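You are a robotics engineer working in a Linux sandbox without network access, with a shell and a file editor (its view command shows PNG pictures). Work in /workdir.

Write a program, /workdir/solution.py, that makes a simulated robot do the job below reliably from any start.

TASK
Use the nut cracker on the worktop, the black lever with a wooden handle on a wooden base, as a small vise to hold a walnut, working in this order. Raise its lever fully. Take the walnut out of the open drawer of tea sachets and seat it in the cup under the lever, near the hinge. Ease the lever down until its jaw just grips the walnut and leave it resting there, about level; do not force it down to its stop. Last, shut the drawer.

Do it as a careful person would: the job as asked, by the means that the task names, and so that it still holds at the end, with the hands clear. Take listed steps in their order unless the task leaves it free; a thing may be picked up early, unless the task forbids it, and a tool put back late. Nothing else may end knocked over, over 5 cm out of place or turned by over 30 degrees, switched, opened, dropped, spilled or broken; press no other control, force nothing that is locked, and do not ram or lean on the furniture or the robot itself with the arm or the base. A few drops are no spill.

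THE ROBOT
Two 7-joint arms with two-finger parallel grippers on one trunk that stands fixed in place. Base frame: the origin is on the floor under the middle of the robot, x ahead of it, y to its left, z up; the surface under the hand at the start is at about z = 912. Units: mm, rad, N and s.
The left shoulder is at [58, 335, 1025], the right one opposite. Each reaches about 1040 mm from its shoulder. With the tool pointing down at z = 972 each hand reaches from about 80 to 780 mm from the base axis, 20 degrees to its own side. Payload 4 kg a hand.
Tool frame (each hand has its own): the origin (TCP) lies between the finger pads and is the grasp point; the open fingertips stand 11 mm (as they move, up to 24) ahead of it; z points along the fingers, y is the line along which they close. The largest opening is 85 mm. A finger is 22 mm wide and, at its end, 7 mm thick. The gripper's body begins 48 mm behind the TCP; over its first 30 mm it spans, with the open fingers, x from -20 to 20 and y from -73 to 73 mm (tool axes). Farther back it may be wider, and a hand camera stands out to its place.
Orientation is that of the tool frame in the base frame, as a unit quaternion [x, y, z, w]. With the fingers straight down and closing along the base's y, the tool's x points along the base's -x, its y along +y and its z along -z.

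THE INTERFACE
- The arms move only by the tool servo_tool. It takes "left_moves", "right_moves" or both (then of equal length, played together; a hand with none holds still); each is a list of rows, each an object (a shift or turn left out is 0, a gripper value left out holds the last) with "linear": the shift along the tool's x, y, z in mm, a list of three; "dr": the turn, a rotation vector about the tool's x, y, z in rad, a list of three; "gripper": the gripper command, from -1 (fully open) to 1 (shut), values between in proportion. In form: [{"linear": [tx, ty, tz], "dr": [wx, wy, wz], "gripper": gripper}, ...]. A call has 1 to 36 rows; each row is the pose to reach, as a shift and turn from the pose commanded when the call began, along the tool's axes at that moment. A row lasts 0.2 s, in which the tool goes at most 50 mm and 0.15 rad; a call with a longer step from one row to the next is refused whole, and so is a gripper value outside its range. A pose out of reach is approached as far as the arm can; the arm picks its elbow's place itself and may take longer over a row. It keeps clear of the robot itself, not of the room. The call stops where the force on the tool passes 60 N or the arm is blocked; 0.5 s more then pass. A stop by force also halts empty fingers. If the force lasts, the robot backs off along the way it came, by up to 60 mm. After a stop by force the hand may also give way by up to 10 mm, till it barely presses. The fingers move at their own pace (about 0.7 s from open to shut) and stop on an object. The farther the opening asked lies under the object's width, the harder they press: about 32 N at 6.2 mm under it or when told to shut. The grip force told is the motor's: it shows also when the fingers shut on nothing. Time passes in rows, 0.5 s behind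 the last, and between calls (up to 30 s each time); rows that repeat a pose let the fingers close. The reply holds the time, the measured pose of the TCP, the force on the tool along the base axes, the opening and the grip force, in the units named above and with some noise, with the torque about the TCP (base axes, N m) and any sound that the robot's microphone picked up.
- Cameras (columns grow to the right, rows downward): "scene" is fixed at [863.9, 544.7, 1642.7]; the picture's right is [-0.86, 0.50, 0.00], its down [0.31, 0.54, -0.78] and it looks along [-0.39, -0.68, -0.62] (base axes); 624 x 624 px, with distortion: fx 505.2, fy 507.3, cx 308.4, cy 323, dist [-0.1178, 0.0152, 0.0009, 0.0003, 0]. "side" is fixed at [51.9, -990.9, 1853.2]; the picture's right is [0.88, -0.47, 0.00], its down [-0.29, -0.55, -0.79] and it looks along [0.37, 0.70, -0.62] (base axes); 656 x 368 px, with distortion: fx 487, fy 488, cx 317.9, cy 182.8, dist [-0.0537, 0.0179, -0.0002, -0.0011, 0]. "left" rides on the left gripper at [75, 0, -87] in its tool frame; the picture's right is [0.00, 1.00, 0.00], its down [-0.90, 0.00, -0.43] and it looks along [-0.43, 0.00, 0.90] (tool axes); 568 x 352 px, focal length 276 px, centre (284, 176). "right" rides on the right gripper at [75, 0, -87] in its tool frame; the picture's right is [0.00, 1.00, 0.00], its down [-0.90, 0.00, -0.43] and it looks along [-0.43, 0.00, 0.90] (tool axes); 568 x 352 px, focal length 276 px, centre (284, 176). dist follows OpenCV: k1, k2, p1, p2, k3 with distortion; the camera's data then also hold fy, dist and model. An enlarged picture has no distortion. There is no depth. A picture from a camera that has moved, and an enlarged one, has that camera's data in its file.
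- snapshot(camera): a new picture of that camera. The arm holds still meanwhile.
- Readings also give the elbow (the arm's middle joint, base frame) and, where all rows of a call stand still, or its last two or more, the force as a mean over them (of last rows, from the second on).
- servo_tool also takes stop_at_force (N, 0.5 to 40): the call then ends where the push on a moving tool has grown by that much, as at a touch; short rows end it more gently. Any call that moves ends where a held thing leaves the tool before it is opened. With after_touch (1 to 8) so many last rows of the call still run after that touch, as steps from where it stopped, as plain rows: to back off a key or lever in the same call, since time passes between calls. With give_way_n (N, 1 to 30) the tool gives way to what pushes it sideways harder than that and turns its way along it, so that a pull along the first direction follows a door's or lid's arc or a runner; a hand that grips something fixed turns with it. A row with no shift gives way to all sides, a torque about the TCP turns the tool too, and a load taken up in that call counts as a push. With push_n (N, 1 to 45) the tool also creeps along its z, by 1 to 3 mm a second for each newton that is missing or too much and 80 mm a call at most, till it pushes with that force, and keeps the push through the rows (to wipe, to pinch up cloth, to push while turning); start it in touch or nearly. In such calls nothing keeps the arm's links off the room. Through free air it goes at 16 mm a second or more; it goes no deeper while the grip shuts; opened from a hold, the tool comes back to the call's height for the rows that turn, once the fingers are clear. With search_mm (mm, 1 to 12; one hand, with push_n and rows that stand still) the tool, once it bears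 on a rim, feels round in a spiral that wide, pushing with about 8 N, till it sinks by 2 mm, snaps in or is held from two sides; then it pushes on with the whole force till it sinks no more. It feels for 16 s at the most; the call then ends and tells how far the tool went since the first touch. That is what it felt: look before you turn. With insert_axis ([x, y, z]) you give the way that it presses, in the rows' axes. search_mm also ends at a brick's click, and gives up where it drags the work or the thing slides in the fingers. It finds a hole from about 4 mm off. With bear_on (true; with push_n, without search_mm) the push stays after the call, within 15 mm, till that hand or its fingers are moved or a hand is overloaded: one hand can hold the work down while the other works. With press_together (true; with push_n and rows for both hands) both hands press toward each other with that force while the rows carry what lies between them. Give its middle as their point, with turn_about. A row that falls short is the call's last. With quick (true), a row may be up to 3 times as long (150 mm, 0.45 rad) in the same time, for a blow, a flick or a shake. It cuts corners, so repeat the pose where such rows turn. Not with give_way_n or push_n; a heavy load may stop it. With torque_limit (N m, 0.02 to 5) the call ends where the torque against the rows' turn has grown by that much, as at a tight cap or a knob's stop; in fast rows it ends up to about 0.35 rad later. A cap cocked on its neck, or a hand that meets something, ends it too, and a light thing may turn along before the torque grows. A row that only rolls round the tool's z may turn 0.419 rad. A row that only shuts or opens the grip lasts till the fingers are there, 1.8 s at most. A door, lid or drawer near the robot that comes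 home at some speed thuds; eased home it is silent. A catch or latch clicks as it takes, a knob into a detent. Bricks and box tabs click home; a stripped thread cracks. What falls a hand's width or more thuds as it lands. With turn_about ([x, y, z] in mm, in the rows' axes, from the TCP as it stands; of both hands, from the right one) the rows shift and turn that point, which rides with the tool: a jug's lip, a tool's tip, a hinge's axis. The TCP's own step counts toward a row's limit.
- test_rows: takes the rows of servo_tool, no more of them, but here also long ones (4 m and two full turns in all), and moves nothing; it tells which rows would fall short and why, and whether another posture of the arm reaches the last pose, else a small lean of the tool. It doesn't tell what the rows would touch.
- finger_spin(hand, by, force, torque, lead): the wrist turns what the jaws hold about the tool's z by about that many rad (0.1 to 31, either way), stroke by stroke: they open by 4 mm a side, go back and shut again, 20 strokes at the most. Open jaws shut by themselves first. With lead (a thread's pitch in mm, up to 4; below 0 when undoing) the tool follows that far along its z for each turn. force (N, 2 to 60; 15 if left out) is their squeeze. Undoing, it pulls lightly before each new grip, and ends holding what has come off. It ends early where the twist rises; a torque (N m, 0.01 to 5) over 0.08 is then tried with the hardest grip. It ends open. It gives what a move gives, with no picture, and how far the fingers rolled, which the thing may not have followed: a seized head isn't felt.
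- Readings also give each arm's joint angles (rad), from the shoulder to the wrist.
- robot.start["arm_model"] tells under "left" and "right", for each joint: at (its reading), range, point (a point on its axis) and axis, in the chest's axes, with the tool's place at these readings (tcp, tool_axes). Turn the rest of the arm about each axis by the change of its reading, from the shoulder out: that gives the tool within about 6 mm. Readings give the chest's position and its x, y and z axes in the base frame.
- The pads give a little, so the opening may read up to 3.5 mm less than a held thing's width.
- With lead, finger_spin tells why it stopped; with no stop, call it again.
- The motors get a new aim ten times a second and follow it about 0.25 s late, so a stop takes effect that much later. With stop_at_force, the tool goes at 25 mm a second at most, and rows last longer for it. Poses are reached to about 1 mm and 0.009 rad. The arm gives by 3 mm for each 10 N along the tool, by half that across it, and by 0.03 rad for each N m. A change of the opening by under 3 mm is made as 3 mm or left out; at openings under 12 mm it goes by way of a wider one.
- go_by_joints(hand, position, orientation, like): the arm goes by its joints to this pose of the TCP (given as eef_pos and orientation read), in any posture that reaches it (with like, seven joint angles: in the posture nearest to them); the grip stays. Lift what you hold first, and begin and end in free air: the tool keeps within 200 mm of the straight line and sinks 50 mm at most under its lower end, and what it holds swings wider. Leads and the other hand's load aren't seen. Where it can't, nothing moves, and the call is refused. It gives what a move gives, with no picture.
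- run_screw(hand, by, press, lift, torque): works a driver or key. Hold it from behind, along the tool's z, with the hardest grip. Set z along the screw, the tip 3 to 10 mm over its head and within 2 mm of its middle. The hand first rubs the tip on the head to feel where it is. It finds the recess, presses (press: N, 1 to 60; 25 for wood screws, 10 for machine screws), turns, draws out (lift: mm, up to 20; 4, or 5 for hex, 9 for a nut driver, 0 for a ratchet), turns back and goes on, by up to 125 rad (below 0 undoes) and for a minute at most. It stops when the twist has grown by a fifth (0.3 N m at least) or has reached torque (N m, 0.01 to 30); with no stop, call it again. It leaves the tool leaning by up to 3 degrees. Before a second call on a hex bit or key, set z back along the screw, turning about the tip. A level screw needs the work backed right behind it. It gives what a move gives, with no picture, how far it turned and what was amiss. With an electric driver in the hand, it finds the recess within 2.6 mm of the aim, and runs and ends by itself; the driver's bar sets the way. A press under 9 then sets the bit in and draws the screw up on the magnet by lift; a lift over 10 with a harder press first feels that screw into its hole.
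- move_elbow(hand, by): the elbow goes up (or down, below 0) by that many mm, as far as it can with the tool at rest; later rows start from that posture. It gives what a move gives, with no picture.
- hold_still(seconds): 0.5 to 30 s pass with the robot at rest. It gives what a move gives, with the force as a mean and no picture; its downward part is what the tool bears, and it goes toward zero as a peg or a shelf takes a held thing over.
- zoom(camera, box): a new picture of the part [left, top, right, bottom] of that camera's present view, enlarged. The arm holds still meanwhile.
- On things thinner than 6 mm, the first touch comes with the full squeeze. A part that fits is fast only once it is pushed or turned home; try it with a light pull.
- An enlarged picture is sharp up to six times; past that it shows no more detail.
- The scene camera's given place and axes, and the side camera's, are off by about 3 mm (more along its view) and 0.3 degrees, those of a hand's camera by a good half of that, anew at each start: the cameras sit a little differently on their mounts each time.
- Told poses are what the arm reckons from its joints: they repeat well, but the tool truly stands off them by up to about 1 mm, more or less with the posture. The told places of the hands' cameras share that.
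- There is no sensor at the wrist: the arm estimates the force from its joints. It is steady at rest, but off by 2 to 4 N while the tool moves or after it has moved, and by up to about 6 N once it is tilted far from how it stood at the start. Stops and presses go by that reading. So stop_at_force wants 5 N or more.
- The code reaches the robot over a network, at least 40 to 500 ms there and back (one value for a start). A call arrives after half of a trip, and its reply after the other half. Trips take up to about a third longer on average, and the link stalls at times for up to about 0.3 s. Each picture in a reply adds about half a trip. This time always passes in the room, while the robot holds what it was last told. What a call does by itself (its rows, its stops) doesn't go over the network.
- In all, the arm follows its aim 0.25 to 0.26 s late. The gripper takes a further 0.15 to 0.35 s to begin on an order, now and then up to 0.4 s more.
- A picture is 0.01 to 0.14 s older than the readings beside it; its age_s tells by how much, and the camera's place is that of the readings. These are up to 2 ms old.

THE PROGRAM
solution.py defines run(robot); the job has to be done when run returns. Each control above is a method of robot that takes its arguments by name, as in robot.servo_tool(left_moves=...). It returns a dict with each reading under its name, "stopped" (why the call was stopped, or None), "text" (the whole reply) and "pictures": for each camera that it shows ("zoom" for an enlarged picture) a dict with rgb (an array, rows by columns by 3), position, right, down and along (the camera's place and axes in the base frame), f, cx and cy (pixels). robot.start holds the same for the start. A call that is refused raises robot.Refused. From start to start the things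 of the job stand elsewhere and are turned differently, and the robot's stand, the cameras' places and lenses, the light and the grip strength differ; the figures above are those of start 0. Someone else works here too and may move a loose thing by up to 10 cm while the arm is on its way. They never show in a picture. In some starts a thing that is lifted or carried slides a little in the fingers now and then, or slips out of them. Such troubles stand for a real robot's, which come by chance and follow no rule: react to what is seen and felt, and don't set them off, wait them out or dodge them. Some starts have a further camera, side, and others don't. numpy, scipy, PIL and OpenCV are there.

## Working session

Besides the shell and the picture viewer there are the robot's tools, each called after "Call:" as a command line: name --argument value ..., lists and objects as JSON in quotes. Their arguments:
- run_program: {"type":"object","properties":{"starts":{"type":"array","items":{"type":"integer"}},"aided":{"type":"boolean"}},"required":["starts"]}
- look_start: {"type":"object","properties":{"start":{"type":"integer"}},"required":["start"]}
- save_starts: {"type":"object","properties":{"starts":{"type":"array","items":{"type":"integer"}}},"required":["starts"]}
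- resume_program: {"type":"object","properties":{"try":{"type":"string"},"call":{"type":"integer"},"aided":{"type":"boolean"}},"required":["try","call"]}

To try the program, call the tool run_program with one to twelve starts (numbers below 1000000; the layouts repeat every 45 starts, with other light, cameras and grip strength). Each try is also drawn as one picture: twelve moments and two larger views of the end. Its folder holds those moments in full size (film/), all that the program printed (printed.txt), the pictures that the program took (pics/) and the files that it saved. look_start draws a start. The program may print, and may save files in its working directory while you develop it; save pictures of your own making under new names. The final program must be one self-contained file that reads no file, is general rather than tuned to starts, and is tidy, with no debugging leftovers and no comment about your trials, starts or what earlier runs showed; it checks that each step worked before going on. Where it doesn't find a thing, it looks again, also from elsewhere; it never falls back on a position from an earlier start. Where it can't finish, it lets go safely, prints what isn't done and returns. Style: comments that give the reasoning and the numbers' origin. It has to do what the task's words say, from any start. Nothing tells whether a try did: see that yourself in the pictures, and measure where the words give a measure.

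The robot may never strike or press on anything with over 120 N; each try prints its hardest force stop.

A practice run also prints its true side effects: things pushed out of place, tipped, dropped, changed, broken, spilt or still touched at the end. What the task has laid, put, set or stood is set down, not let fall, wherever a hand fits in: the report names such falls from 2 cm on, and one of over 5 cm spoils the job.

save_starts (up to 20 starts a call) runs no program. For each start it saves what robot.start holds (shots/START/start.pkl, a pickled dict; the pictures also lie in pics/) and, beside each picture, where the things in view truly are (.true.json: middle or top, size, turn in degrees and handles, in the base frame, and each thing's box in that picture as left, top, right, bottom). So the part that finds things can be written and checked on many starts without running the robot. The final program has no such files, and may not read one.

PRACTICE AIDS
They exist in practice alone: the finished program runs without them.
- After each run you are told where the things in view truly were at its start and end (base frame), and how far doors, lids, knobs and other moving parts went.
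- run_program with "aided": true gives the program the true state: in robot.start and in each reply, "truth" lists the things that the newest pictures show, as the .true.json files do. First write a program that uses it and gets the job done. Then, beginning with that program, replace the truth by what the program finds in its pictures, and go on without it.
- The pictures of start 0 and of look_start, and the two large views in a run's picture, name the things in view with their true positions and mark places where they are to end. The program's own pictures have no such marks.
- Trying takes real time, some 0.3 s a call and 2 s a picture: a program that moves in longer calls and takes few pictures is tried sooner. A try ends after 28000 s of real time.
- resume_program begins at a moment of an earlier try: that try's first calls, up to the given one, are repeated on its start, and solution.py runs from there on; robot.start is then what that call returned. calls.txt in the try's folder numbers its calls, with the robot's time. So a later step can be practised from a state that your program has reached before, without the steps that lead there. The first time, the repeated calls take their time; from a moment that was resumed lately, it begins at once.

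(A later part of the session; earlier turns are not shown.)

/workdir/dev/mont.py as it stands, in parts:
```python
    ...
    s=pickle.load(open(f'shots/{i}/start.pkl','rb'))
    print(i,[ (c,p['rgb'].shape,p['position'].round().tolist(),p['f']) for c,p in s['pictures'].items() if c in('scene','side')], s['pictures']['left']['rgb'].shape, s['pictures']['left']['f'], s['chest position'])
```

View /workdir/dev/m_scene.png

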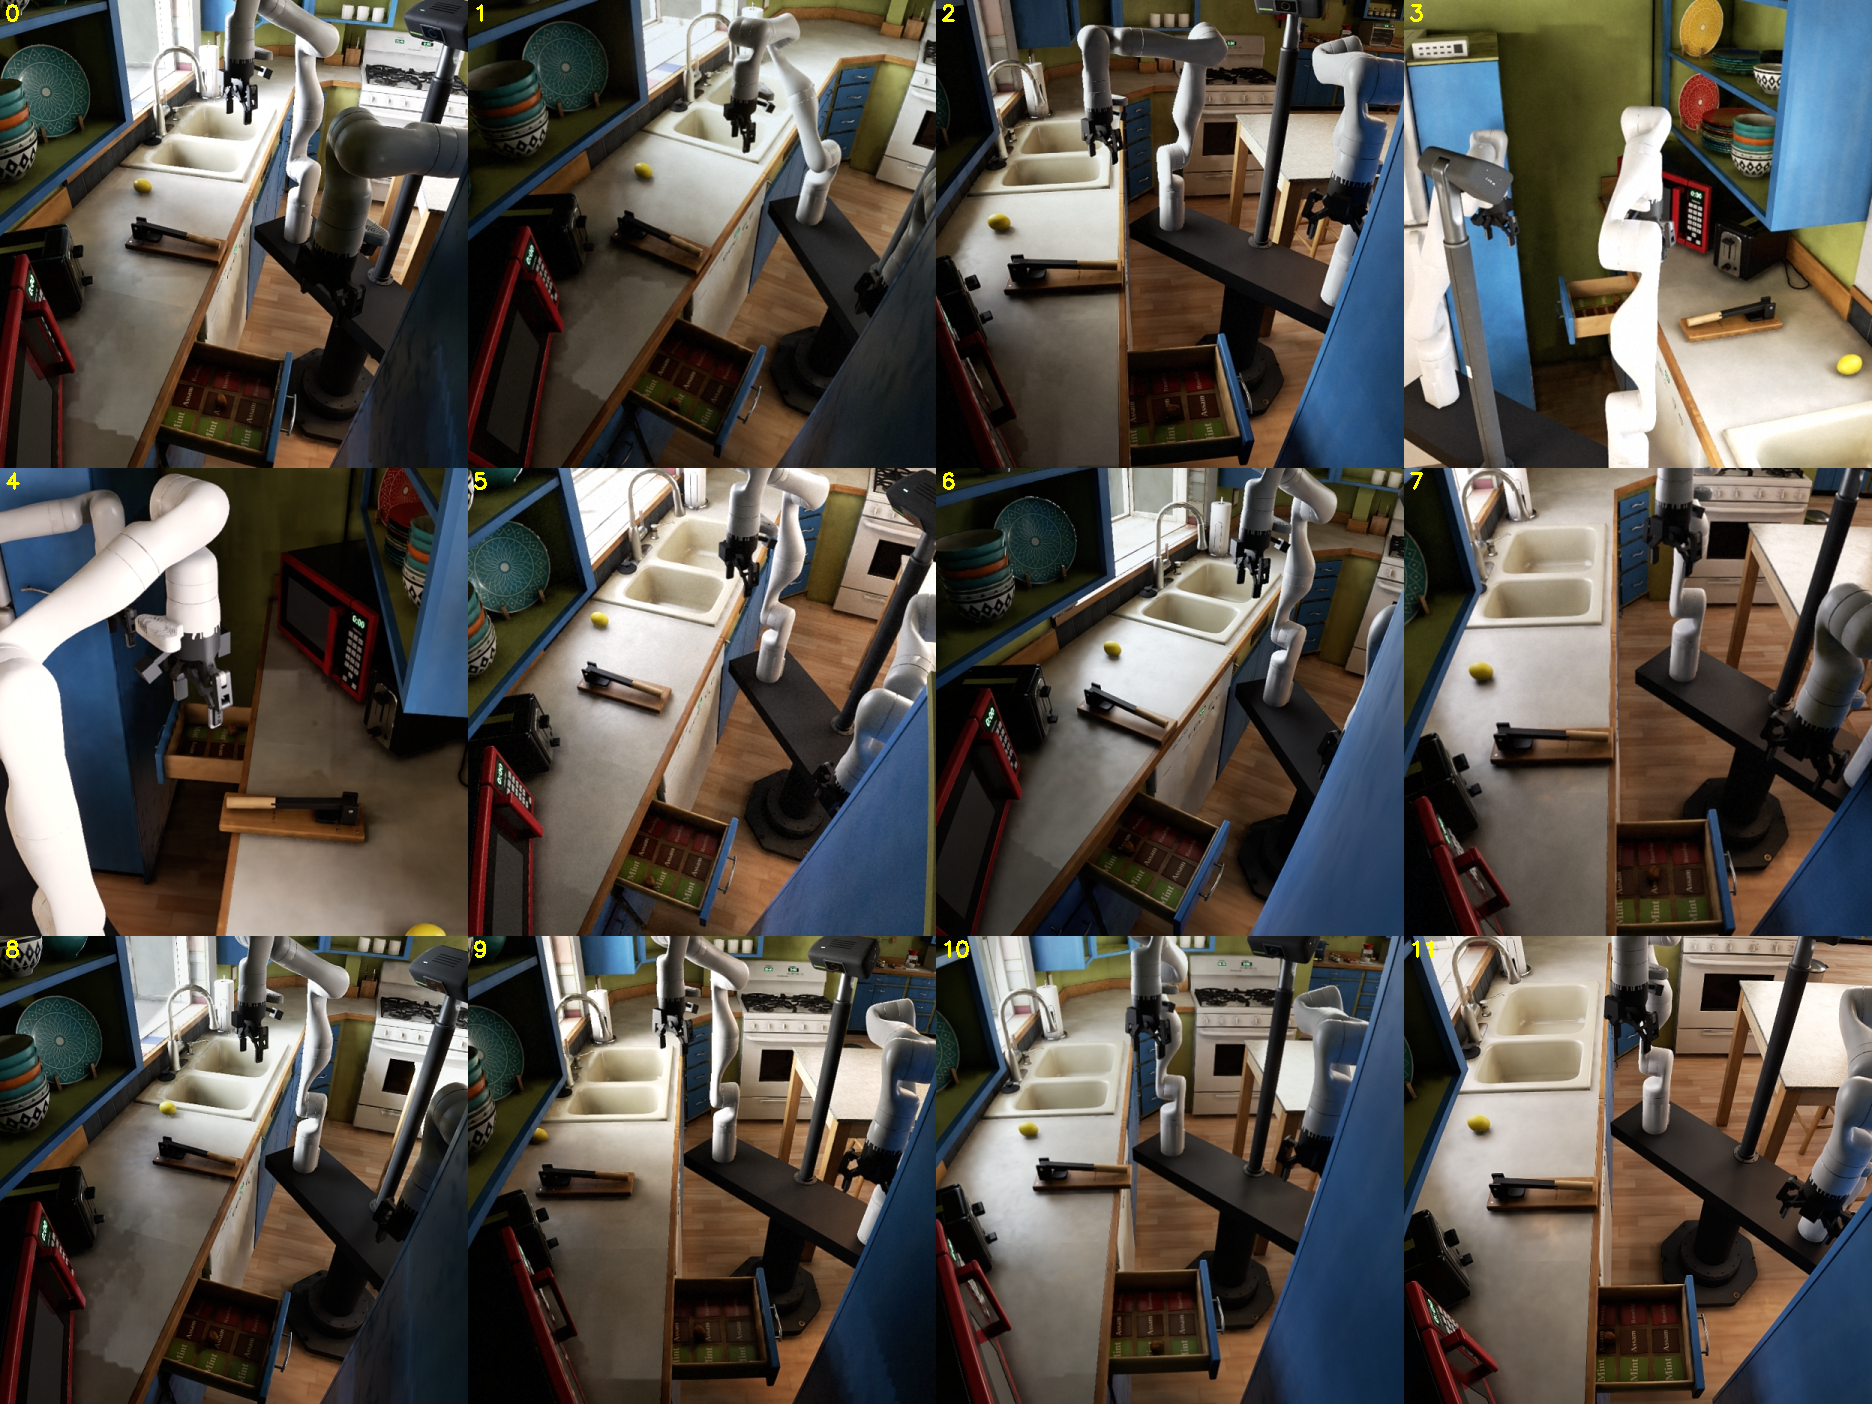

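View /workdir/dev/m_right.png

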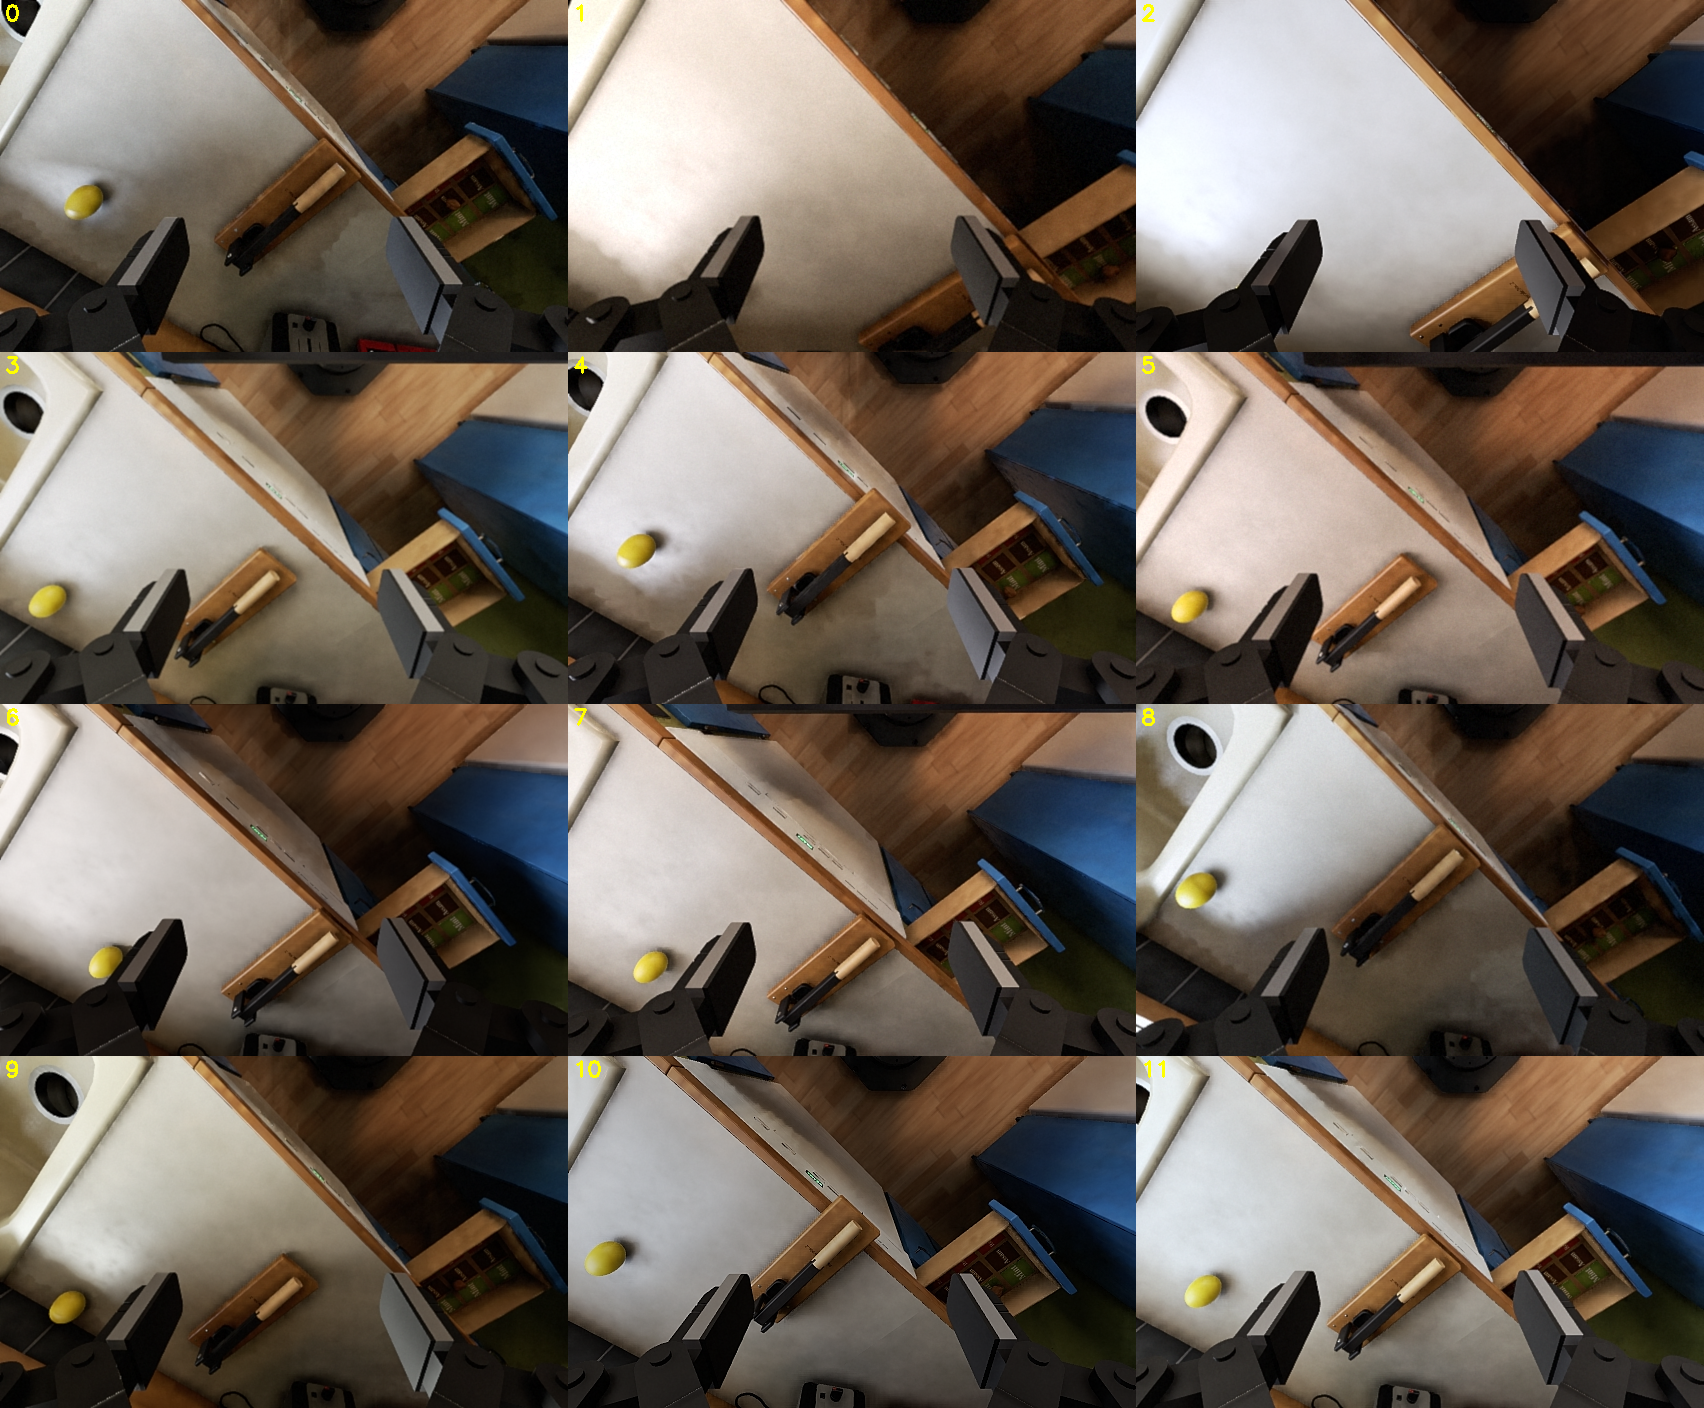

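View /workdir/dev/m_left.png

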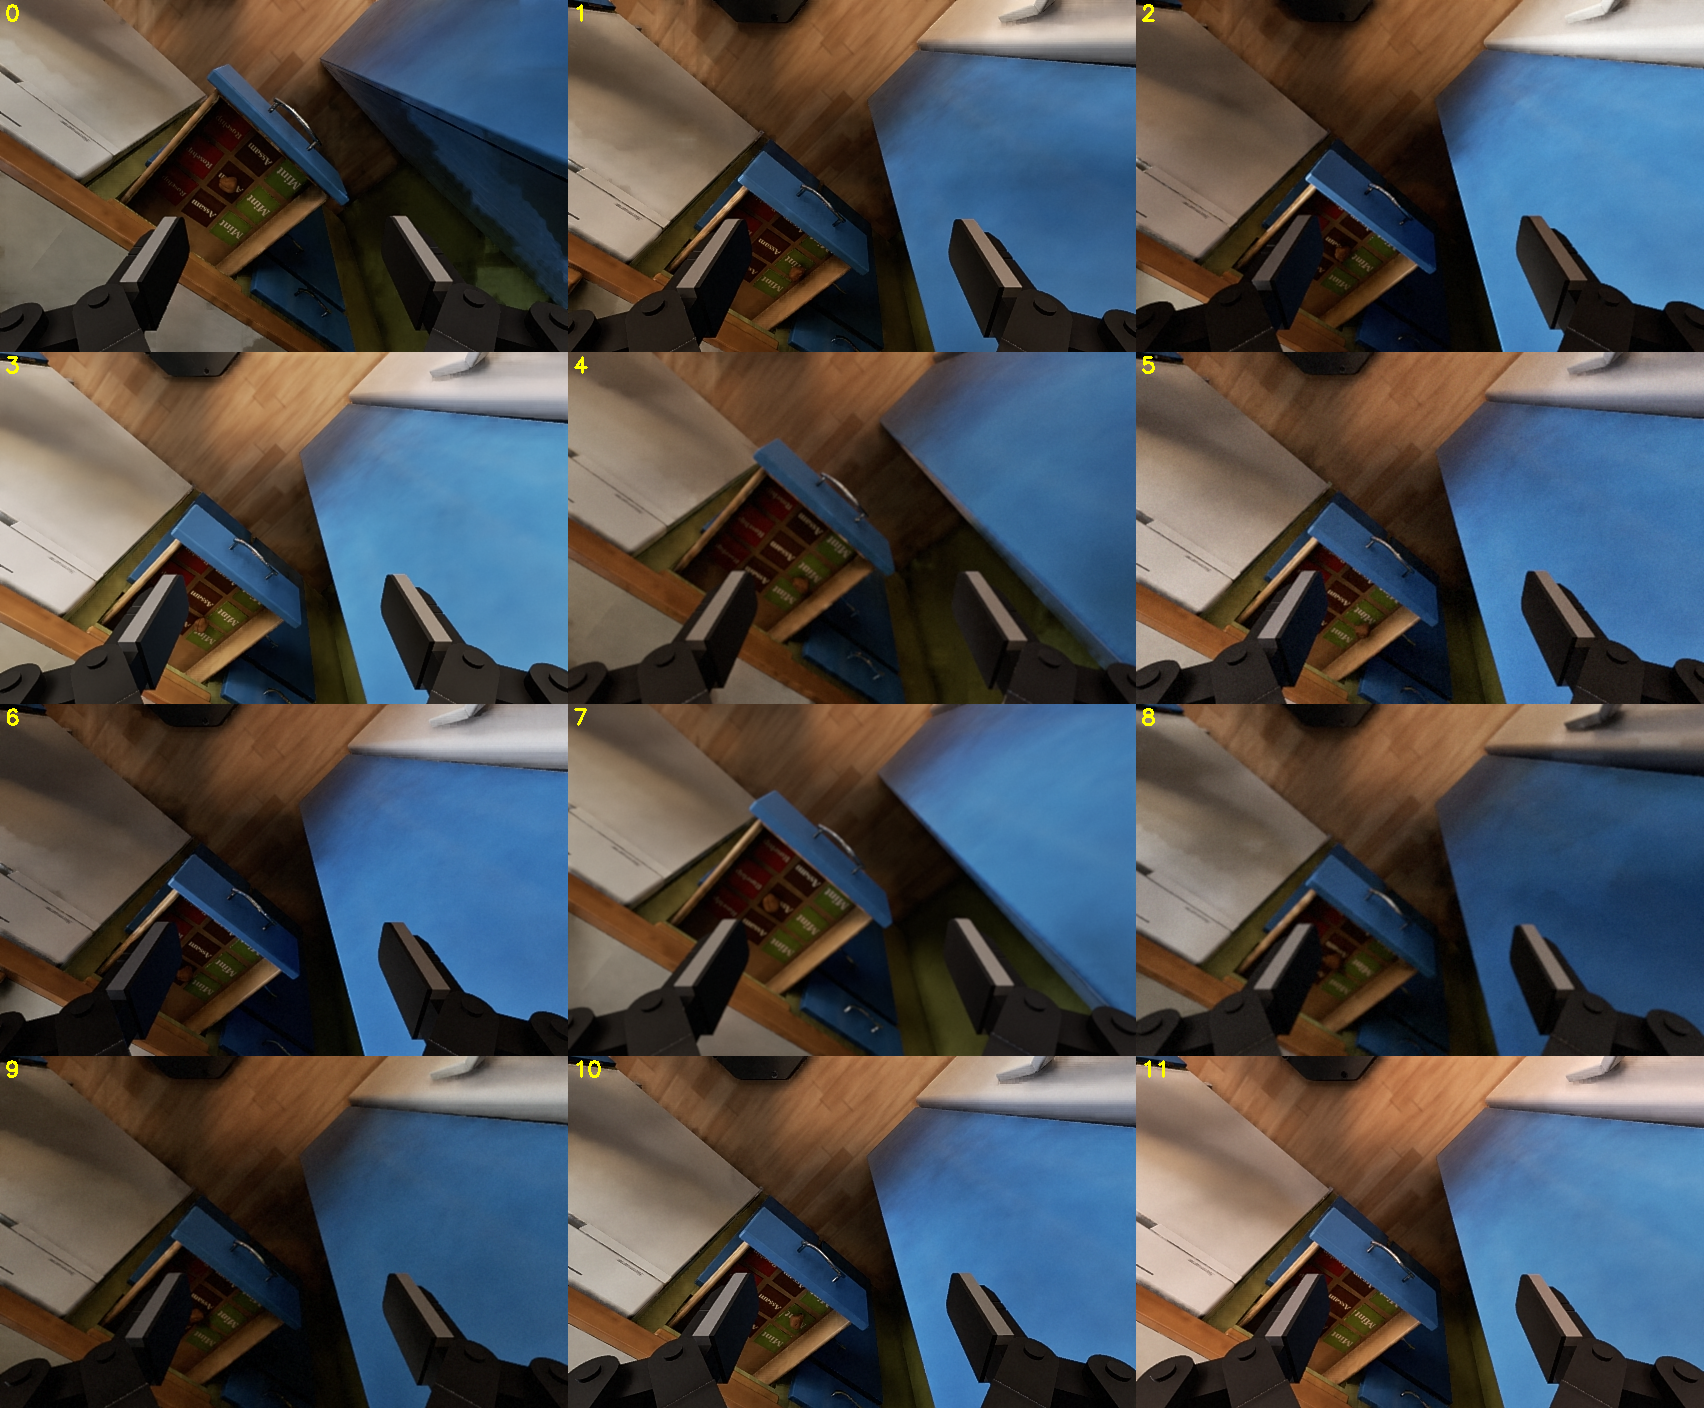

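```bash
cd /workdir; cat > dev/lib.py <<'E'
import pickle,json,glob,numpy as np,cv2,os
U=np.array([1,-1,0])/2**.5; V=np.array([1,1,0])/2**.5; Z=np.array([0,0,1.])
def K(p): p=np.asarray(p,float); return np.stack([p@U,p@V,p[...,2]],-1)
def B(k): k=np.asarray(k,float); return k[...,0:1]*U+k[...,1:2]*V+k[...,2:3]*Z
def start(i): return pickle.load(open(f'/workdir/shots/{i}/start.pkl','rb'))
def truth(i):
    T={}
    for f in glob.glob(f'/workdir/shots/{i}/pics/*.true.json'):
        for t in json.load(open(f))['things']:
            T.setdefault(t['name'],t)
    return T
def loadpic(path):
    p=json.load(open(path.replace('.png','.json')))
    for k in('position','right','down','along','dist'):
        if k in p: p[k]=np.array(p[k],float)
    p['rgb']=cv2.imread(path)[:,:,::-1].copy()
    return p
def proj(p,X):
    d=np.asarray(X,float)-p['position']
    z=d@p['along']; x=d@p['right']/z; y=d@p['down']/z
    if 'dist' in p and p['dist'] is not None:
        k1,k2,p1,p2,k3=p['dist']; r2=x*x+y*y; g=1+k1*r2+k2*r2**2+k3*r2**3
        x,y=x*g+2*p1*x*y+p2*(r2+2*x*x), y*g+p1*(r2+2*y*y)+2*p2*x*y
    return np.stack([p['cx']+p['f']*x,p['cy']+p.get('fy',p['f'])*y],-1)
def ray(p,px):
    px=np.asarray(px,float)
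    x=(px[...,0]-p['cx'])/p['f']; y=(px[...,1]-p['cy'])/p.get('fy',p['f'])
    if 'dist' in p and p['dist'] is not None:
        k1,k2,p1,p2,k3=p['dist']; x0,y0=x,y
        for _ in range(15):
            r2=x*x+y*y; g=1+k1*r2+k2*r2**2+k3*r2**3
            x,y=(x0-2*p1*x*y-p2*(r2+2*x*x))/g,(y0-p1*(r2+2*y*y)-2*p2*x*y)/g
    d=p['along']+x[...,None]*p['right']+y[...,None]*p['down']
    return d/np.linalg.norm(d,axis=-1,keepdims=True)
def onplane(p,px,n,c):
    d=ray(p,px); t=(c-p['position']@n)/(d@n)
    return p['position']+t[...,None]*d
def tri(obs):
    A=np.zeros((3,3));b=np.zeros(3)
    for p,px in obs:
        d=ray(p,px);M=np.eye(3)-np.outer(d,d);A+=M;b+=M@p['position']
    return np.linalg.solve(A,b)
def gamma(im,g=0.6): return (255*(im/255.)**g).astype(np.uint8)
def grid(ims,cols,out=None,labels=None):
    H=max(i.shape[0] for i in ims);W=max(i.shape[1] for i in ims)
    rows=(len(ims)+cols-1)//cols
    M=np.zeros((rows*H,cols*W,3),np.uint8)
    for k,im in enumerate(ims):
        im=np.ascontiguousarray(im)
        if labels: cv2.putText(im,str(labels[k]),(4,14),0,0.5,(255,255,0),1)
        M[k//cols*H:k//cols*H+im.shape[0],k%cols*W:k%cols*W+im.shape[1]]=im
    if out: cv2.imwrite(out,M[:,:,::-1])
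    return M
E
cat > dev/t1.py <<'E'
from lib import *
for i in range(45):
    T=truth(i); d=K(T['toaster drawer']['centre']); w=K(T['walnut']['centre']); p=K(T['nut cracker lever']['pivot'])
    W=np.array(T['walnut']['centre'])
    print(i,'drawer',d.round()[:2],'wal-dr',(w-d).round()[:2],'piv',p.round()[:2],'piv-dr',(p-d).round()[:2],'Rdist',round(np.hypot(W[0]-58,W[1]+335)),'Ldist',round(np.hypot(W[0]-58,W[1]-335)))
E
cd dev; python3 t1.py
```

```text
0 drawer [401. 547.] wal-dr [-34.  -4.] piv [723. 181.] piv-dr [ 322. -366.] Rdist 744 Ldist 622
1 drawer [401. 596.] wal-dr [-31.  82.] piv [723. 338.] piv-dr [ 322. -258.] Rdist 879 Ldist 693
2 drawer [401. 596.] wal-dr [-40.  17.] piv [722. 308.] piv-dr [ 321. -288.] Rdist 813 Ldist 650
3 drawer [401. 596.] wal-dr [11. 37.] piv [792. 201.] piv-dr [ 391. -395.] Rdist 840 Ldist 704
4 drawer [450. 547.] wal-dr [-6. 73.] piv [740. 150.] piv-dr [ 289. -397.] Rdist 832 Ldist 725
5 drawer [401. 596.] wal-dr [-8. 88.] piv [795. 200.] piv-dr [ 395. -396.] Rdist 887 Ldist 715
6 drawer [401. 596.] wal-dr [30. 13.] piv [722. 327.] piv-dr [ 321. -269.] Rdist 819 Ldist 709
7 drawer [450. 547.] wal-dr [-30. -14.] piv [772. 270.] piv-dr [ 322. -276.] Rdist 742 Ldist 667
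8 drawer [401. 596.] wal-dr [-16.  10.] piv [723. 116.] piv-dr [ 322. -480.] Rdist 809 Ldist 667
9 drawer [401. 596.] wal-dr [-9. 12.] piv [852. 200.] piv-dr [ 451. -396.] Rdist 812 Ldist 674
10 drawer [401. 596.] wal-dr [-45.  68.] piv [682. 200.] piv-dr [ 281. -396.] Rdist 863 Ldist 673
11 drawer [401. 596.] wal-dr [31. -4.] piv [722. 252.] piv-dr [ 321. -344.] Rdist 803 Ldist 702
12 drawer [401. 596.] wal-dr [-43.  86.] piv [722. 257.] piv-dr [ 321. -339.] Rdist 881 Ldist 685
13 drawer [401. 596.] wal-dr [-17.  16.] piv [809. 201.] piv-dr [ 408. -395.] Rdist 814 Ldist 669
14 drawer [401. 596.] wal-dr [11. 37.] piv [773. 200.] piv-dr [ 372. -396.] Rdist 840 Ldist 704
15 drawer [401. 596.] wal-dr [-30.   5.] piv [722. 120.] piv-dr [ 321. -477.] Rdist 802 Ldist 652
16 drawer [401. 596.] wal-dr [-36.  -2.] piv [828. 200.] piv-dr [ 427. -396.] Rdist 795 Ldist 644
17 drawer [401. 596.] wal-dr [-35.  10.] piv [876. 200.] piv-dr [ 475. -396.] Rdist 807 Ldist 650
18 drawer [401. 596.] wal-dr [-21.  66.] piv [801. 200.] piv-dr [ 400. -396.] Rdist 864 Ldist 692
19 drawer [401. 596.] wal-dr [-6. -9.] piv [722. 293.] piv-dr [ 321. -303.] Rdist 791 Ldist 666
20 drawer [401. 596.] wal-dr [34. 79.] piv [692. 200.] piv-dr [ 291. -396.] Rdist 885 Ldist 745
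21 drawer [450. 547.] wal-dr [-32. -13.] piv [771. 217.] piv-dr [ 321. -330.] Rdist 742 Ldist 665
22 drawer [401. 596.] wal-dr [-10.  10.] piv [835. 200.] piv-dr [ 434. -396.] Rdist 810 Ldist 672
23 drawer [401. 596.] wal-dr [-37.  91.] piv [722. 289.] piv-dr [ 321. -307.] Rdist 887 Ldist 693
24 drawer [450. 547.] wal-dr [-49.  -8.] piv [865. 150.] piv-dr [ 415. -397.] Rdist 745 Ldist 652
25 drawer [401. 596.] wal-dr [35.  4.] piv [753. 200.] piv-dr [ 352. -396.] Rdist 811 Ldist 709
26 drawer [401. 596.] wal-dr [-49.  71.] piv [782. 199.] piv-dr [ 381. -397.] Rdist 867 Ldist 672
27 drawer [401. 596.] wal-dr [-9. -6.] piv [722. 295.] piv-dr [ 321. -301.] Rdist 794 Ldist 665
28 drawer [401. 596.] wal-dr [-14.  14.] piv [722. 342.] piv-dr [ 321. -255.] Rdist 813 Ldist 671
29 drawer [450. 547.] wal-dr [-44.  64.] piv [771. 224.] piv-dr [ 321. -322.] Rdist 816 Ldist 688
30 drawer [401. 596.] wal-dr [-46.  13.] piv [722. 148.] piv-dr [ 321. -448.] Rdist 809 Ldist 643
31 drawer [401. 596.] wal-dr [11. 77.] piv [722. 254.] piv-dr [ 321. -342.] Rdist 879 Ldist 725
32 drawer [401. 596.] wal-dr [-51.  16.] piv [722. 295.] piv-dr [ 321. -301.] Rdist 811 Ldist 640
33 drawer [401. 596.] wal-dr [-32.  81.] piv [820. 200.] piv-dr [ 419. -396.] Rdist 878 Ldist 692
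34 drawer [401. 596.] wal-dr [33. 55.] piv [722. 153.] piv-dr [ 321. -443.] Rdist 861 Ldist 732
35 drawer [450. 547.] wal-dr [-42.  57.] piv [772. 260.] piv-dr [ 322. -286.] Rdist 810 Ldist 686
36 drawer [401. 596.] wal-dr [11. 37.] piv [722. 149.] piv-dr [ 321. -447.] Rdist 840 Ldist 704
37 drawer [450. 547.] wal-dr [-6. 88.] piv [827. 150.] piv-dr [ 377. -397.] Rdist 847 Ldist 733
38 drawer [401. 596.] wal-dr [-12.  59.] piv [722. 142.] piv-dr [ 321. -454.] Rdist 858 Ldist 696
39 drawer [401. 547.] wal-dr [-49.  16.] piv [722. 120.] piv-dr [ 321. -427.] Rdist 762 Ldist 617
40 drawer [401. 547.] wal-dr [10. 37.] piv [722. 209.] piv-dr [ 321. -338.] Rdist 790 Ldist 679
41 drawer [401. 596.] wal-dr [33. 79.] piv [722. 114.] piv-dr [ 321. -482.] Rdist 885 Ldist 744
42 drawer [450. 547.] wal-dr [11. 37.] piv [772. 269.] piv-dr [ 322. -278.] Rdist 801 Ldist 725
43 drawer [401. 596.] wal-dr [-47.  66.] piv [722. 281.] piv-dr [ 321. -315.] Rdist 862 Ldist 671
44 drawer [401. 596.] wal-dr [-38.  81.] piv [798. 200.] piv-dr [ 397. -396.] Rdist 877 Ldist 686
```

```bash
cd /workdir; cat > solution.py <<'E'
import numpy as np
from scipy.spatial.transform import Rotation as Rot
U=np.array([1,-1,0])/2**.5; V=np.array([1,1,0])/2**.5; Z=np.array([0,0,1.])
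def B(u,v,z): return u*U+v*V+z*Z
def frame(z,x):
    z=z/np.linalg.norm(z); x=x-z*(x@z); x/=np.linalg.norm(x)
    return np.stack([x,np.cross(z,x),z],1)
class Arm:
    def __init__(s,robot,h): s.r=robot; s.h=h; s.last=robot.start
    def pose(s): return np.array(s.last[s.h+'_eef_pos']),Rot.from_quat(s.last[s.h+'_orientation']).as_matrix()
    def go(s,p,R,g=None,step=35,**k):
        p0,R0=s.pose(); d=R0.T@(p-p0); w=Rot.from_matrix(R0.T@R).as_rotvec()
        n=int(max(1,np.ceil(np.linalg.norm(d)/step),np.ceil(np.linalg.norm(w)/0.13)))
        rows=[{'linear':(d*(i+1)/n).tolist(),'dr':(w*(i+1)/n).tolist()} for i in range(n)]
        if g is not None: rows[0]['gripper']=g
        s.last=s.r.servo_tool(**{s.h+'_moves':rows},**k)
        print(s.last['text']); print('pics',list(s.last.get('pictures',{})))
        return s.last
def run(robot):
    T={t['name']:t for t in robot.start['truth']}
    piv=np.array(T['nut cracker lever']['pivot'])
    a=Arm(robot,'right')
    print(robot.zoom(camera='scene',box=[160,260,320,380])['text'])
    robot.zoom(camera='side',box=[300,220,440,310])
    a.go(piv+B(-200,0,230),frame(-Z,-U))
    r=robot.snapshot(camera='right'); print(r['text'])
    a.go(piv+B(-100,0,90),frame(-Z,-U))
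    robot.snapshot(camera='right')
    a.go(piv+B(-100,-120,90),frame(-Z+0.6*V,-V))
    robot.snapshot(camera='right')
    a.go(piv+B(-100,-120,0),frame(-Z*0.6+V,Z))
    robot.snapshot(camera='right')
    robot.zoom(camera='right',box=[142,60,426,236])
    print(robot.test_rows(right_moves=[{'linear':[0,0,500]}]))
E
```

```text
(no output)
```

Call:
run_program --starts '[0]' --aided true

```text
start 0: the program ran to its end; ended at 11 s after 12 calls; force stops 0; side effects: none; picture: runs/004_start0/film.png
truly, at the start (base frame, mm): nut cracker lever middle [543.0, -287.0, 961.0], turned to -6.0 degrees (shut -6.0, open 80.0); walnut middle [643.0, 124.0, 766.0], turned -122.0 degrees; nut cracker cup top [607.0, -351.0, 935.0], turned -135.0 degrees; toaster drawer middle [670.0, 103.0, 771.0], slid to 250.0 (shut 0.0, open 340.0); tea sachet middle [540.0, 131.0, 749.0], turned -132.0 degrees; tea sachet middle [592.0, 182.0, 749.0], turned -135.0 degrees; tea sachet middle [641.0, 234.0, 749.0], turned -134.0 degrees; nut cracker middle [558.0, -302.0, 950.0], turned -135.0 degrees; tea sachet middle [597.0, 73.0, 749.0], turned -131.0 degrees; tea sachet middle [650.0, 125.0, 749.0], turned -132.0 degrees; tea sachet middle [700.0, 174.0, 749.0], turned -137.0 degrees
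truly, at the end (base frame, mm): nut cracker lever middle [543.0, -287.0, 961.0], turned to -6.0 degrees (shut -6.0, open 80.0); walnut middle [643.0, 124.0, 766.0], turned -122.0 degrees; nut cracker cup top [607.0, -351.0, 935.0], turned -135.0 degrees; toaster drawer middle [670.0, 103.0, 771.0], slid to 250.0 (shut 0.0, open 340.0); nut cracker middle [558.0, -302.0, 950.0], turned -135.0 degrees; lemon middle [534.0, -660.0, 935.0], turned -133.0 degrees; dishwasher quick button middle [367.0, -275.0, 806.0], slid to -0.0 (shut 0.0, open 2.0); dishwasher normal button middle [395.0, -247.0, 806.0], slid to -0.0 (shut 0.0, open 2.0); dishwasher cancel button middle [310.0, -332.0, 806.0], slid to -0.0 (shut 0.0, open 2.0); dishwasher heavy button middle [424.0, -218.0, 806.0], slid to -0.0 (shut 0.0, open 2.0); tea sachet middle [540.0, 131.0, 749.0], turned -132.0 degrees; tea sachet middle [592.0, 182.0, 749.0], turned -135.0 degrees; browning dial middle [835.0, -244.0, 954.0], turned to 90.0 degrees (shut 0.0, open 180.0); plate easel middle [794.0, -482.0, 1346.0], turned -165.0 degrees; tea sachet middle [641.0, 234.0, 749.0], turned -134.0 degrees; tea sachet middle [597.0, 73.0, 749.0], turned -131.0 degrees
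truly, parts that move: nut cracker lever turns from -6 (shut) to 80 (open) degrees: -6 at the start, -6 to -6 on the way, -6 at the end; toaster drawer slides from 0 (shut) to 340 (open) mm: 250 at the start, 250 to 250 on the way, 250 at the end; dishwasher heavy button slides from 0 (shut) to 2 (open) mm: -0 at the start, -0 to -0 on the way, -0 at the end; dishwasher normal button slides from 0 (shut) to 2 (open) mm: -0 at the start, -0 to -0 on the way, -0 at the end; browning dial turns from 0 (shut) to 180 (open) degrees: 90 at the start, 90 to 90 on the way, 90 at the end; dishwasher quick button slides from 0 (shut) to 2 (open) mm: -0 at the start, -0 to -0 on the way, -0 at the end; toaster cancel button slides from 0 (shut) to 2 (open) mm: -0 at the start, -0 to -0 on the way, -0 at the end; dishwasher cancel button slides from 0 (shut) to 2 (open) mm: -0 at the start, -0 to -0 on the way, -0 at the end
, 0.0], 'pivot': [639.0, -383.0, 975.0], 'now': -6.0, 'shut_open': [-6.0, 80.0]}, {'name': 'walnut', 'centre': [643.0, 124.0, 766.0], 'size': [36.0, 31.0, 31.0], 'yaw': -122.0, 'tilt': 0, 'foot_top_z': [751.0, 782.0]}, {'name': 'nut cracker cup', 'top': [607.0, -351.0, 935.0], 'size': [40.0, 40.0], 'yaw': -135.0}, {'name': 'toaster drawer', 'centre': [670.0, 103.0, 771.0], 'handles': [[520.0, 253.0, 786.0]], 'moves': 'slides', 'axis': [-0.71, 0.71, 0.0], 'now': 250.0, 'shut_open': [0.0, 340.0]}, {'name': 'nut cracker', 'centre': [558.0, -302.0, 950.0], 'size': [100.0, 295.0, 76.0], 'yaw': -135.0, 'tilt': 0, 'foot_top_z': [912.0, 988.0]}, {'name': 'lemon', 'centre': [534.0, -660.0, 935.0], 'size': [52.0, 72.0, 52.0], 'yaw': -133.0, 'tilt': 20, 'foot_top_z': [896.0, 974.0]}, {'name': 'dishwasher quick button', 'centre': [367.0, -275.0, 806.0], 'handles': [[366.0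, -274.0, 806.0]], 'moves': 'slides', 'axis': [0.71, -0.71, 0.0], 'now': -0.0, 'shut_open': [0.0, 2.0]}, {'name': 'dishwasher normal button', 'centre': [395.0, -247.0, 806.0], 'handles': [[394.0, -245.0, 806.0]], 'moves': 'slides', 'axis': [0.71, -0.71, 0.0], 'now': -0.0, 'shut_open': [0.0, 2.0]}, {'name': 'dishwasher cancel button', 'centre': [310.0, -332.0, 806.0], 'handles': [[309.0, -330.0, 806.0]], 'moves': 'slides', 'axis': [0.71, -0.71, 0.0], 'now': -0.0, 'shut_open': [0.0, 2.0]}, {'name': 'dishwasher heavy button', 'centre': [424.0, -218.0, 806.0], 'handles': [[422.0, -217.0, 806.0]], 'moves': 'slides', 'axis': [0.71, -0.71, 0.0], 'now': -0.0, 'shut_open': [0.0, 2.0]}, {'name': 'tea sachet', 'centre': [540.0, 131.0, 749.0], 'size': [62.0, 70.0, 3.0], 'yaw': -132.0, 'tilt': 0, 'foot_top_z': [748.0, 751.0]}, {'name': 'tea sachet', 'centre': [592.0, 182.0, 749.0], 'size': [62.0, 70.0, 3.0], 'yaw': -135.0, 'tilt': 0, 'foot_top_z': [748.0, 751.0]}, {'name': 'browning dial', 'centre': [835.0, -244.0, 954.0], 'handles': [[828.0, -242.0, 954.0]], 'moves': 'turns', 'axis': [0.97, -0.26, 0.0], 'pivot': [847.0, -247.0, 954.0], 'now': 90.0, 'shut_open': [0.0, 180.0]}, {'name': 'plate easel', 'centre': [794.0, -482.0, 1346.0], 'size': [108.0, 136.0, 150.0], 'yaw': -165.0, 'tilt': 0, 'foot_top_z': [1271.0, 1421.0]}, {'name': 'tea sachet', 'centre': [641.0, 234.0, 749.0], 'size': [62.0, 70.0, 3.0], 'yaw': -134.0, 'tilt': 0, 'foot_top_z': [748.0, 751.0]}, {'name': 'tea sachet', 'centre': [597.0, 73.0, 749.0], 'size': [62.0, 70.0, 3.0], 'yaw': -131.0, 'tilt': 0, 'foot_top_z': [748.0, 751.0]}], 'pictures': {}}
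```

```bash
cd /workdir/runs/004_start0; ls . pics film; cat calls.txt; head -c 5000 printed.txt | cut -c1-300; grep -o "^{.\{600\}" printed.txt
```

```text
.:
calls.txt
film
film.png
pics
printed.txt
solution.py

film:
00_0s.png
01_0s.png
02_0s.png
03_9s.png
04_9s.png
05_9s.png
06_9s.png
07_9s.png
08_9s.png
09_11s.png
10_11s.png
11_11s.png

pics:
000_left.json
000_left.png
000_right.json
000_right.png
000_scene.json
000_scene.png
000_side.json
000_side.png
001_zoom.json
001_zoom.png
002_zoom.json
002_zoom.png
004_right.json
004_right.png
006_right.json
006_right.png
009_right.json
009_right.png
011_right.json
011_right.png
012_zoom.json
012_zoom.png
1 0.1 s zoom
2 0.2 s zoom
3 2.1 s servo_tool
4 2.2 s snapshot
5 3.8 s servo_tool
6 3.8 s snapshot
7 8.5 s servo_tool
8 8.6 s snapshot
9 10.6 s servo_tool
10 10.7 s snapshot
11 10.8 s zoom
12 10.8 s test_rows
3.85 times; it has an f, cx and cy of its own
t: 2.1
left_eef_pos: [485.3, 227.0, 1129.6]
left_orientation: [0.0, 1.0, -0.001, 0.001]
left_wrist_force: [-0.9, -0.6, -0.1]
left_wrist_torque: [0.11, -0.2, 0.02]
left_width: 85.2
left_grip_force: 0.0
left_joint angles: [-0.326, 0.429, -0.939, 1.213, 0.344, 1.656, 2.606]
left_elbow: [218.8, 392.1, 1409.0]
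right_eef_pos: [497.8, -241.1, 1204.5]
right_orientation: [0.384, 0.924, -0.002, 0.001]
right_wrist_force: [-0.3, -1.9, 0.1]
right_wrist_torque: [0.21, -0.1, 0.02]
right_width: 85.2
right_grip_force: 0.2
right_joint angles: [0.192, 0.36, -0.014, 0.904, 0.01, 1.88, 2.152]
right_elbow: [206.0, -307.1, 1418.9]
right joints allow a turn about the tool's z of: [5.585, -1.047]
chest position: [-0.1, 0.1, 1024.7]
chest axes: [[1.0, 0.0, 0.0], [0.0, 1.0, 0.0], [0.0, 0.0, 1.0]]
pics []
taken
t: 3.8
left_eef_pos: [485.4, 227.0, 1129.6]
left_orientation: [0.0, 1.0, -0.001, 0.001]
left_wrist_force: [-0.1, 0.0, -0.2]
left_wrist_torque: [-0.06, -0.1, 0.0]
left_width: 85.2
left_grip_force: 0.0
left_joint angles: [-0.326, 0.429, -0.939, 1.213, 0.344, 1.656, 2.606]
left_elbow: [218.8, 392.1, 1409.0]
right_eef_pos: [568.5, -312.5, 1064.4]
right_orientation: [0.382, 0.924, 0.002, -0.001]
right_wrist_force: [-0.4, -2.9, -0.9]
right_wrist_torque: [0.41, -0.13, 0.12]
right_width: 85.2
right_grip_force: 0.0
right_joint angles: [0.024, 0.483, -0.009, 1.162, 0.0, 1.497, 2.327]
right_elbow: [255.0, -331.0, 1397.0]
right joints allow a turn about the tool's z of: [6.109, -0.873]
chest position: [-0.1, 0.1, 1024.7]
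chest axes: [[1.0, 0.0, 0.0], [0.0, 1.0, 0.0], [0.0, 0.0, 1.0]]
pics []
t: 8.5
left_eef_pos: [485.4, 227.0, 1129.6]
left_orientation: [0.0, 1.0, -0.001, 0.001]
left_wrist_force: [-1.5, -0.1, -0.9]
left_wrist_torque: [0.05, -0.32, 0.08]
left_width: 85.2
left_grip_force: 0.0
left_joint angles: [-0.326, 0.429, -0.939, 1.213, 0.344, 1.656, 2.606]
left_elbow: [218.8, 392.1, 1409.0]
right_eef_pos: [482.3, -395.6, 1065.9]
right_orientation: [-0.369, 0.89, 0.103, 0.248]
right_wrist_force: [0.3, -0.8, 0.5]
right_wrist_torque: [0.1, -0.02, 0.29]
right_width: 85.2
right_grip_force: 0.0
right_joint angles: [-1.138, 1.307, -2.318, 1.759, 1.133, 1.669, 3.06]
right_elbow: [215.0, -705.0, 1139.0]
right joints allow a turn about the tool's z of: [6.283, -0.175]
chest position: [-0.1, 0.1, 1024.7]
chest axes: [[1.0, 0.0, 0.0], [0.0, 1.0, 0.0], [0.0, 0.0, 1.0]]
pics []
t: 10.6
left_eef_pos: [485.4, 227.0, 1129.6]
left_orientation: [0.0, 1.0, -0.001, 0.001]
left_wrist_force: [0.5, -0.1, 1.0]
left_wrist_torque: [0.03, -0.03, 0.04]
left_width: 85.2
left_grip_force: 0.1
left_joint angles: [-0.326, 0.429, -0.939, 1.213, 0.344, 1.656, 2.606]
left_elbow: [218.8, 392.1, 1409.0]
right_eef_pos: [481.2, -395.2, 1059.0]
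right_orientation: [-0.45, 0.851, 0.051, 0.265]
right_wrist_force: [2.3, -0.7, 1.0]
right_wrist_torque: [0.06, 0.37, 0.33]
right_width: 85.2
right_grip_force: 0.0
right_joint angles: [-0.883, 1.489, -2.637, 1.833, 1.354, 2.051, 3.054]
right_elbow: [311.9, -665.0, 1062.2]
right hand out of reach, approached as far as the arm can: row 3 (row 3: joint 6, 7 at its end (1 is at the shoulder); short by 5.0 mm and 0.157 rad)
right joints allow a turn about the tool's z of: [6.283, 0.0]
chest position: [-0.1, 0.1, 1024.7]
chest axes: [[1.0, 0.0, 0.0], [0.0, 1.0, 0.0], [0.0, 0.0, 1.0]]
pics []
{'stopped': None, 'text': 'right hand would fall short: row 1 (row 1: joint 6, 7 at its end (1 is at the shoulder); short by 401.0 mm and 0.0 rad; another posture of the arm reaches the last pose)', 'right hand would fall short': 'row 1 (row 1: joint 6, 7 at its end (1 is at the shoulder); short by 
{'stopped': None, 'text': 'right hand would fall short: row 1 (row 1: joint 6, 7 at its end (1 is at the shoulder); short by 401.0 mm and 0.0 rad; another posture of the arm reaches the last pose)', 'right hand would fall short': 'row 1 (row 1: joint 6, 7 at its end (1 is at the shoulder); short by 401.0 mm and 0.0 rad; another posture of the arm reaches the last pose)', 'truth': [{'name': 'nut cracker lever', 'centre': [543.0, -287.0, 961.0], 'handles': [[493.0, -237.0, 953.0]], 'moves': 'turns', 'axis': [0.71, 0.71, 0.0], 'pivot': [639.0, -383.0, 975.0], 'now': -6.0, 'shut_open': [-6.0, 80.0]
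```

```bash
cd /workdir/dev; python3 -c "
from lib import *
d='../runs/004_start0/pics/'
ims=[gamma(loadpic(d+n+'.png')['rgb'],0.7) for n in ['001_zoom','002_zoom','004_right','006_right','009_right','012_zoom']]
print([i.shape for i in ims])
grid(ims,2,'o.png')"
```

```text
[(624, 624, 3), (373, 656, 3), (352, 568, 3), (352, 568, 3), (352, 568, 3), (352, 568, 3)]
```

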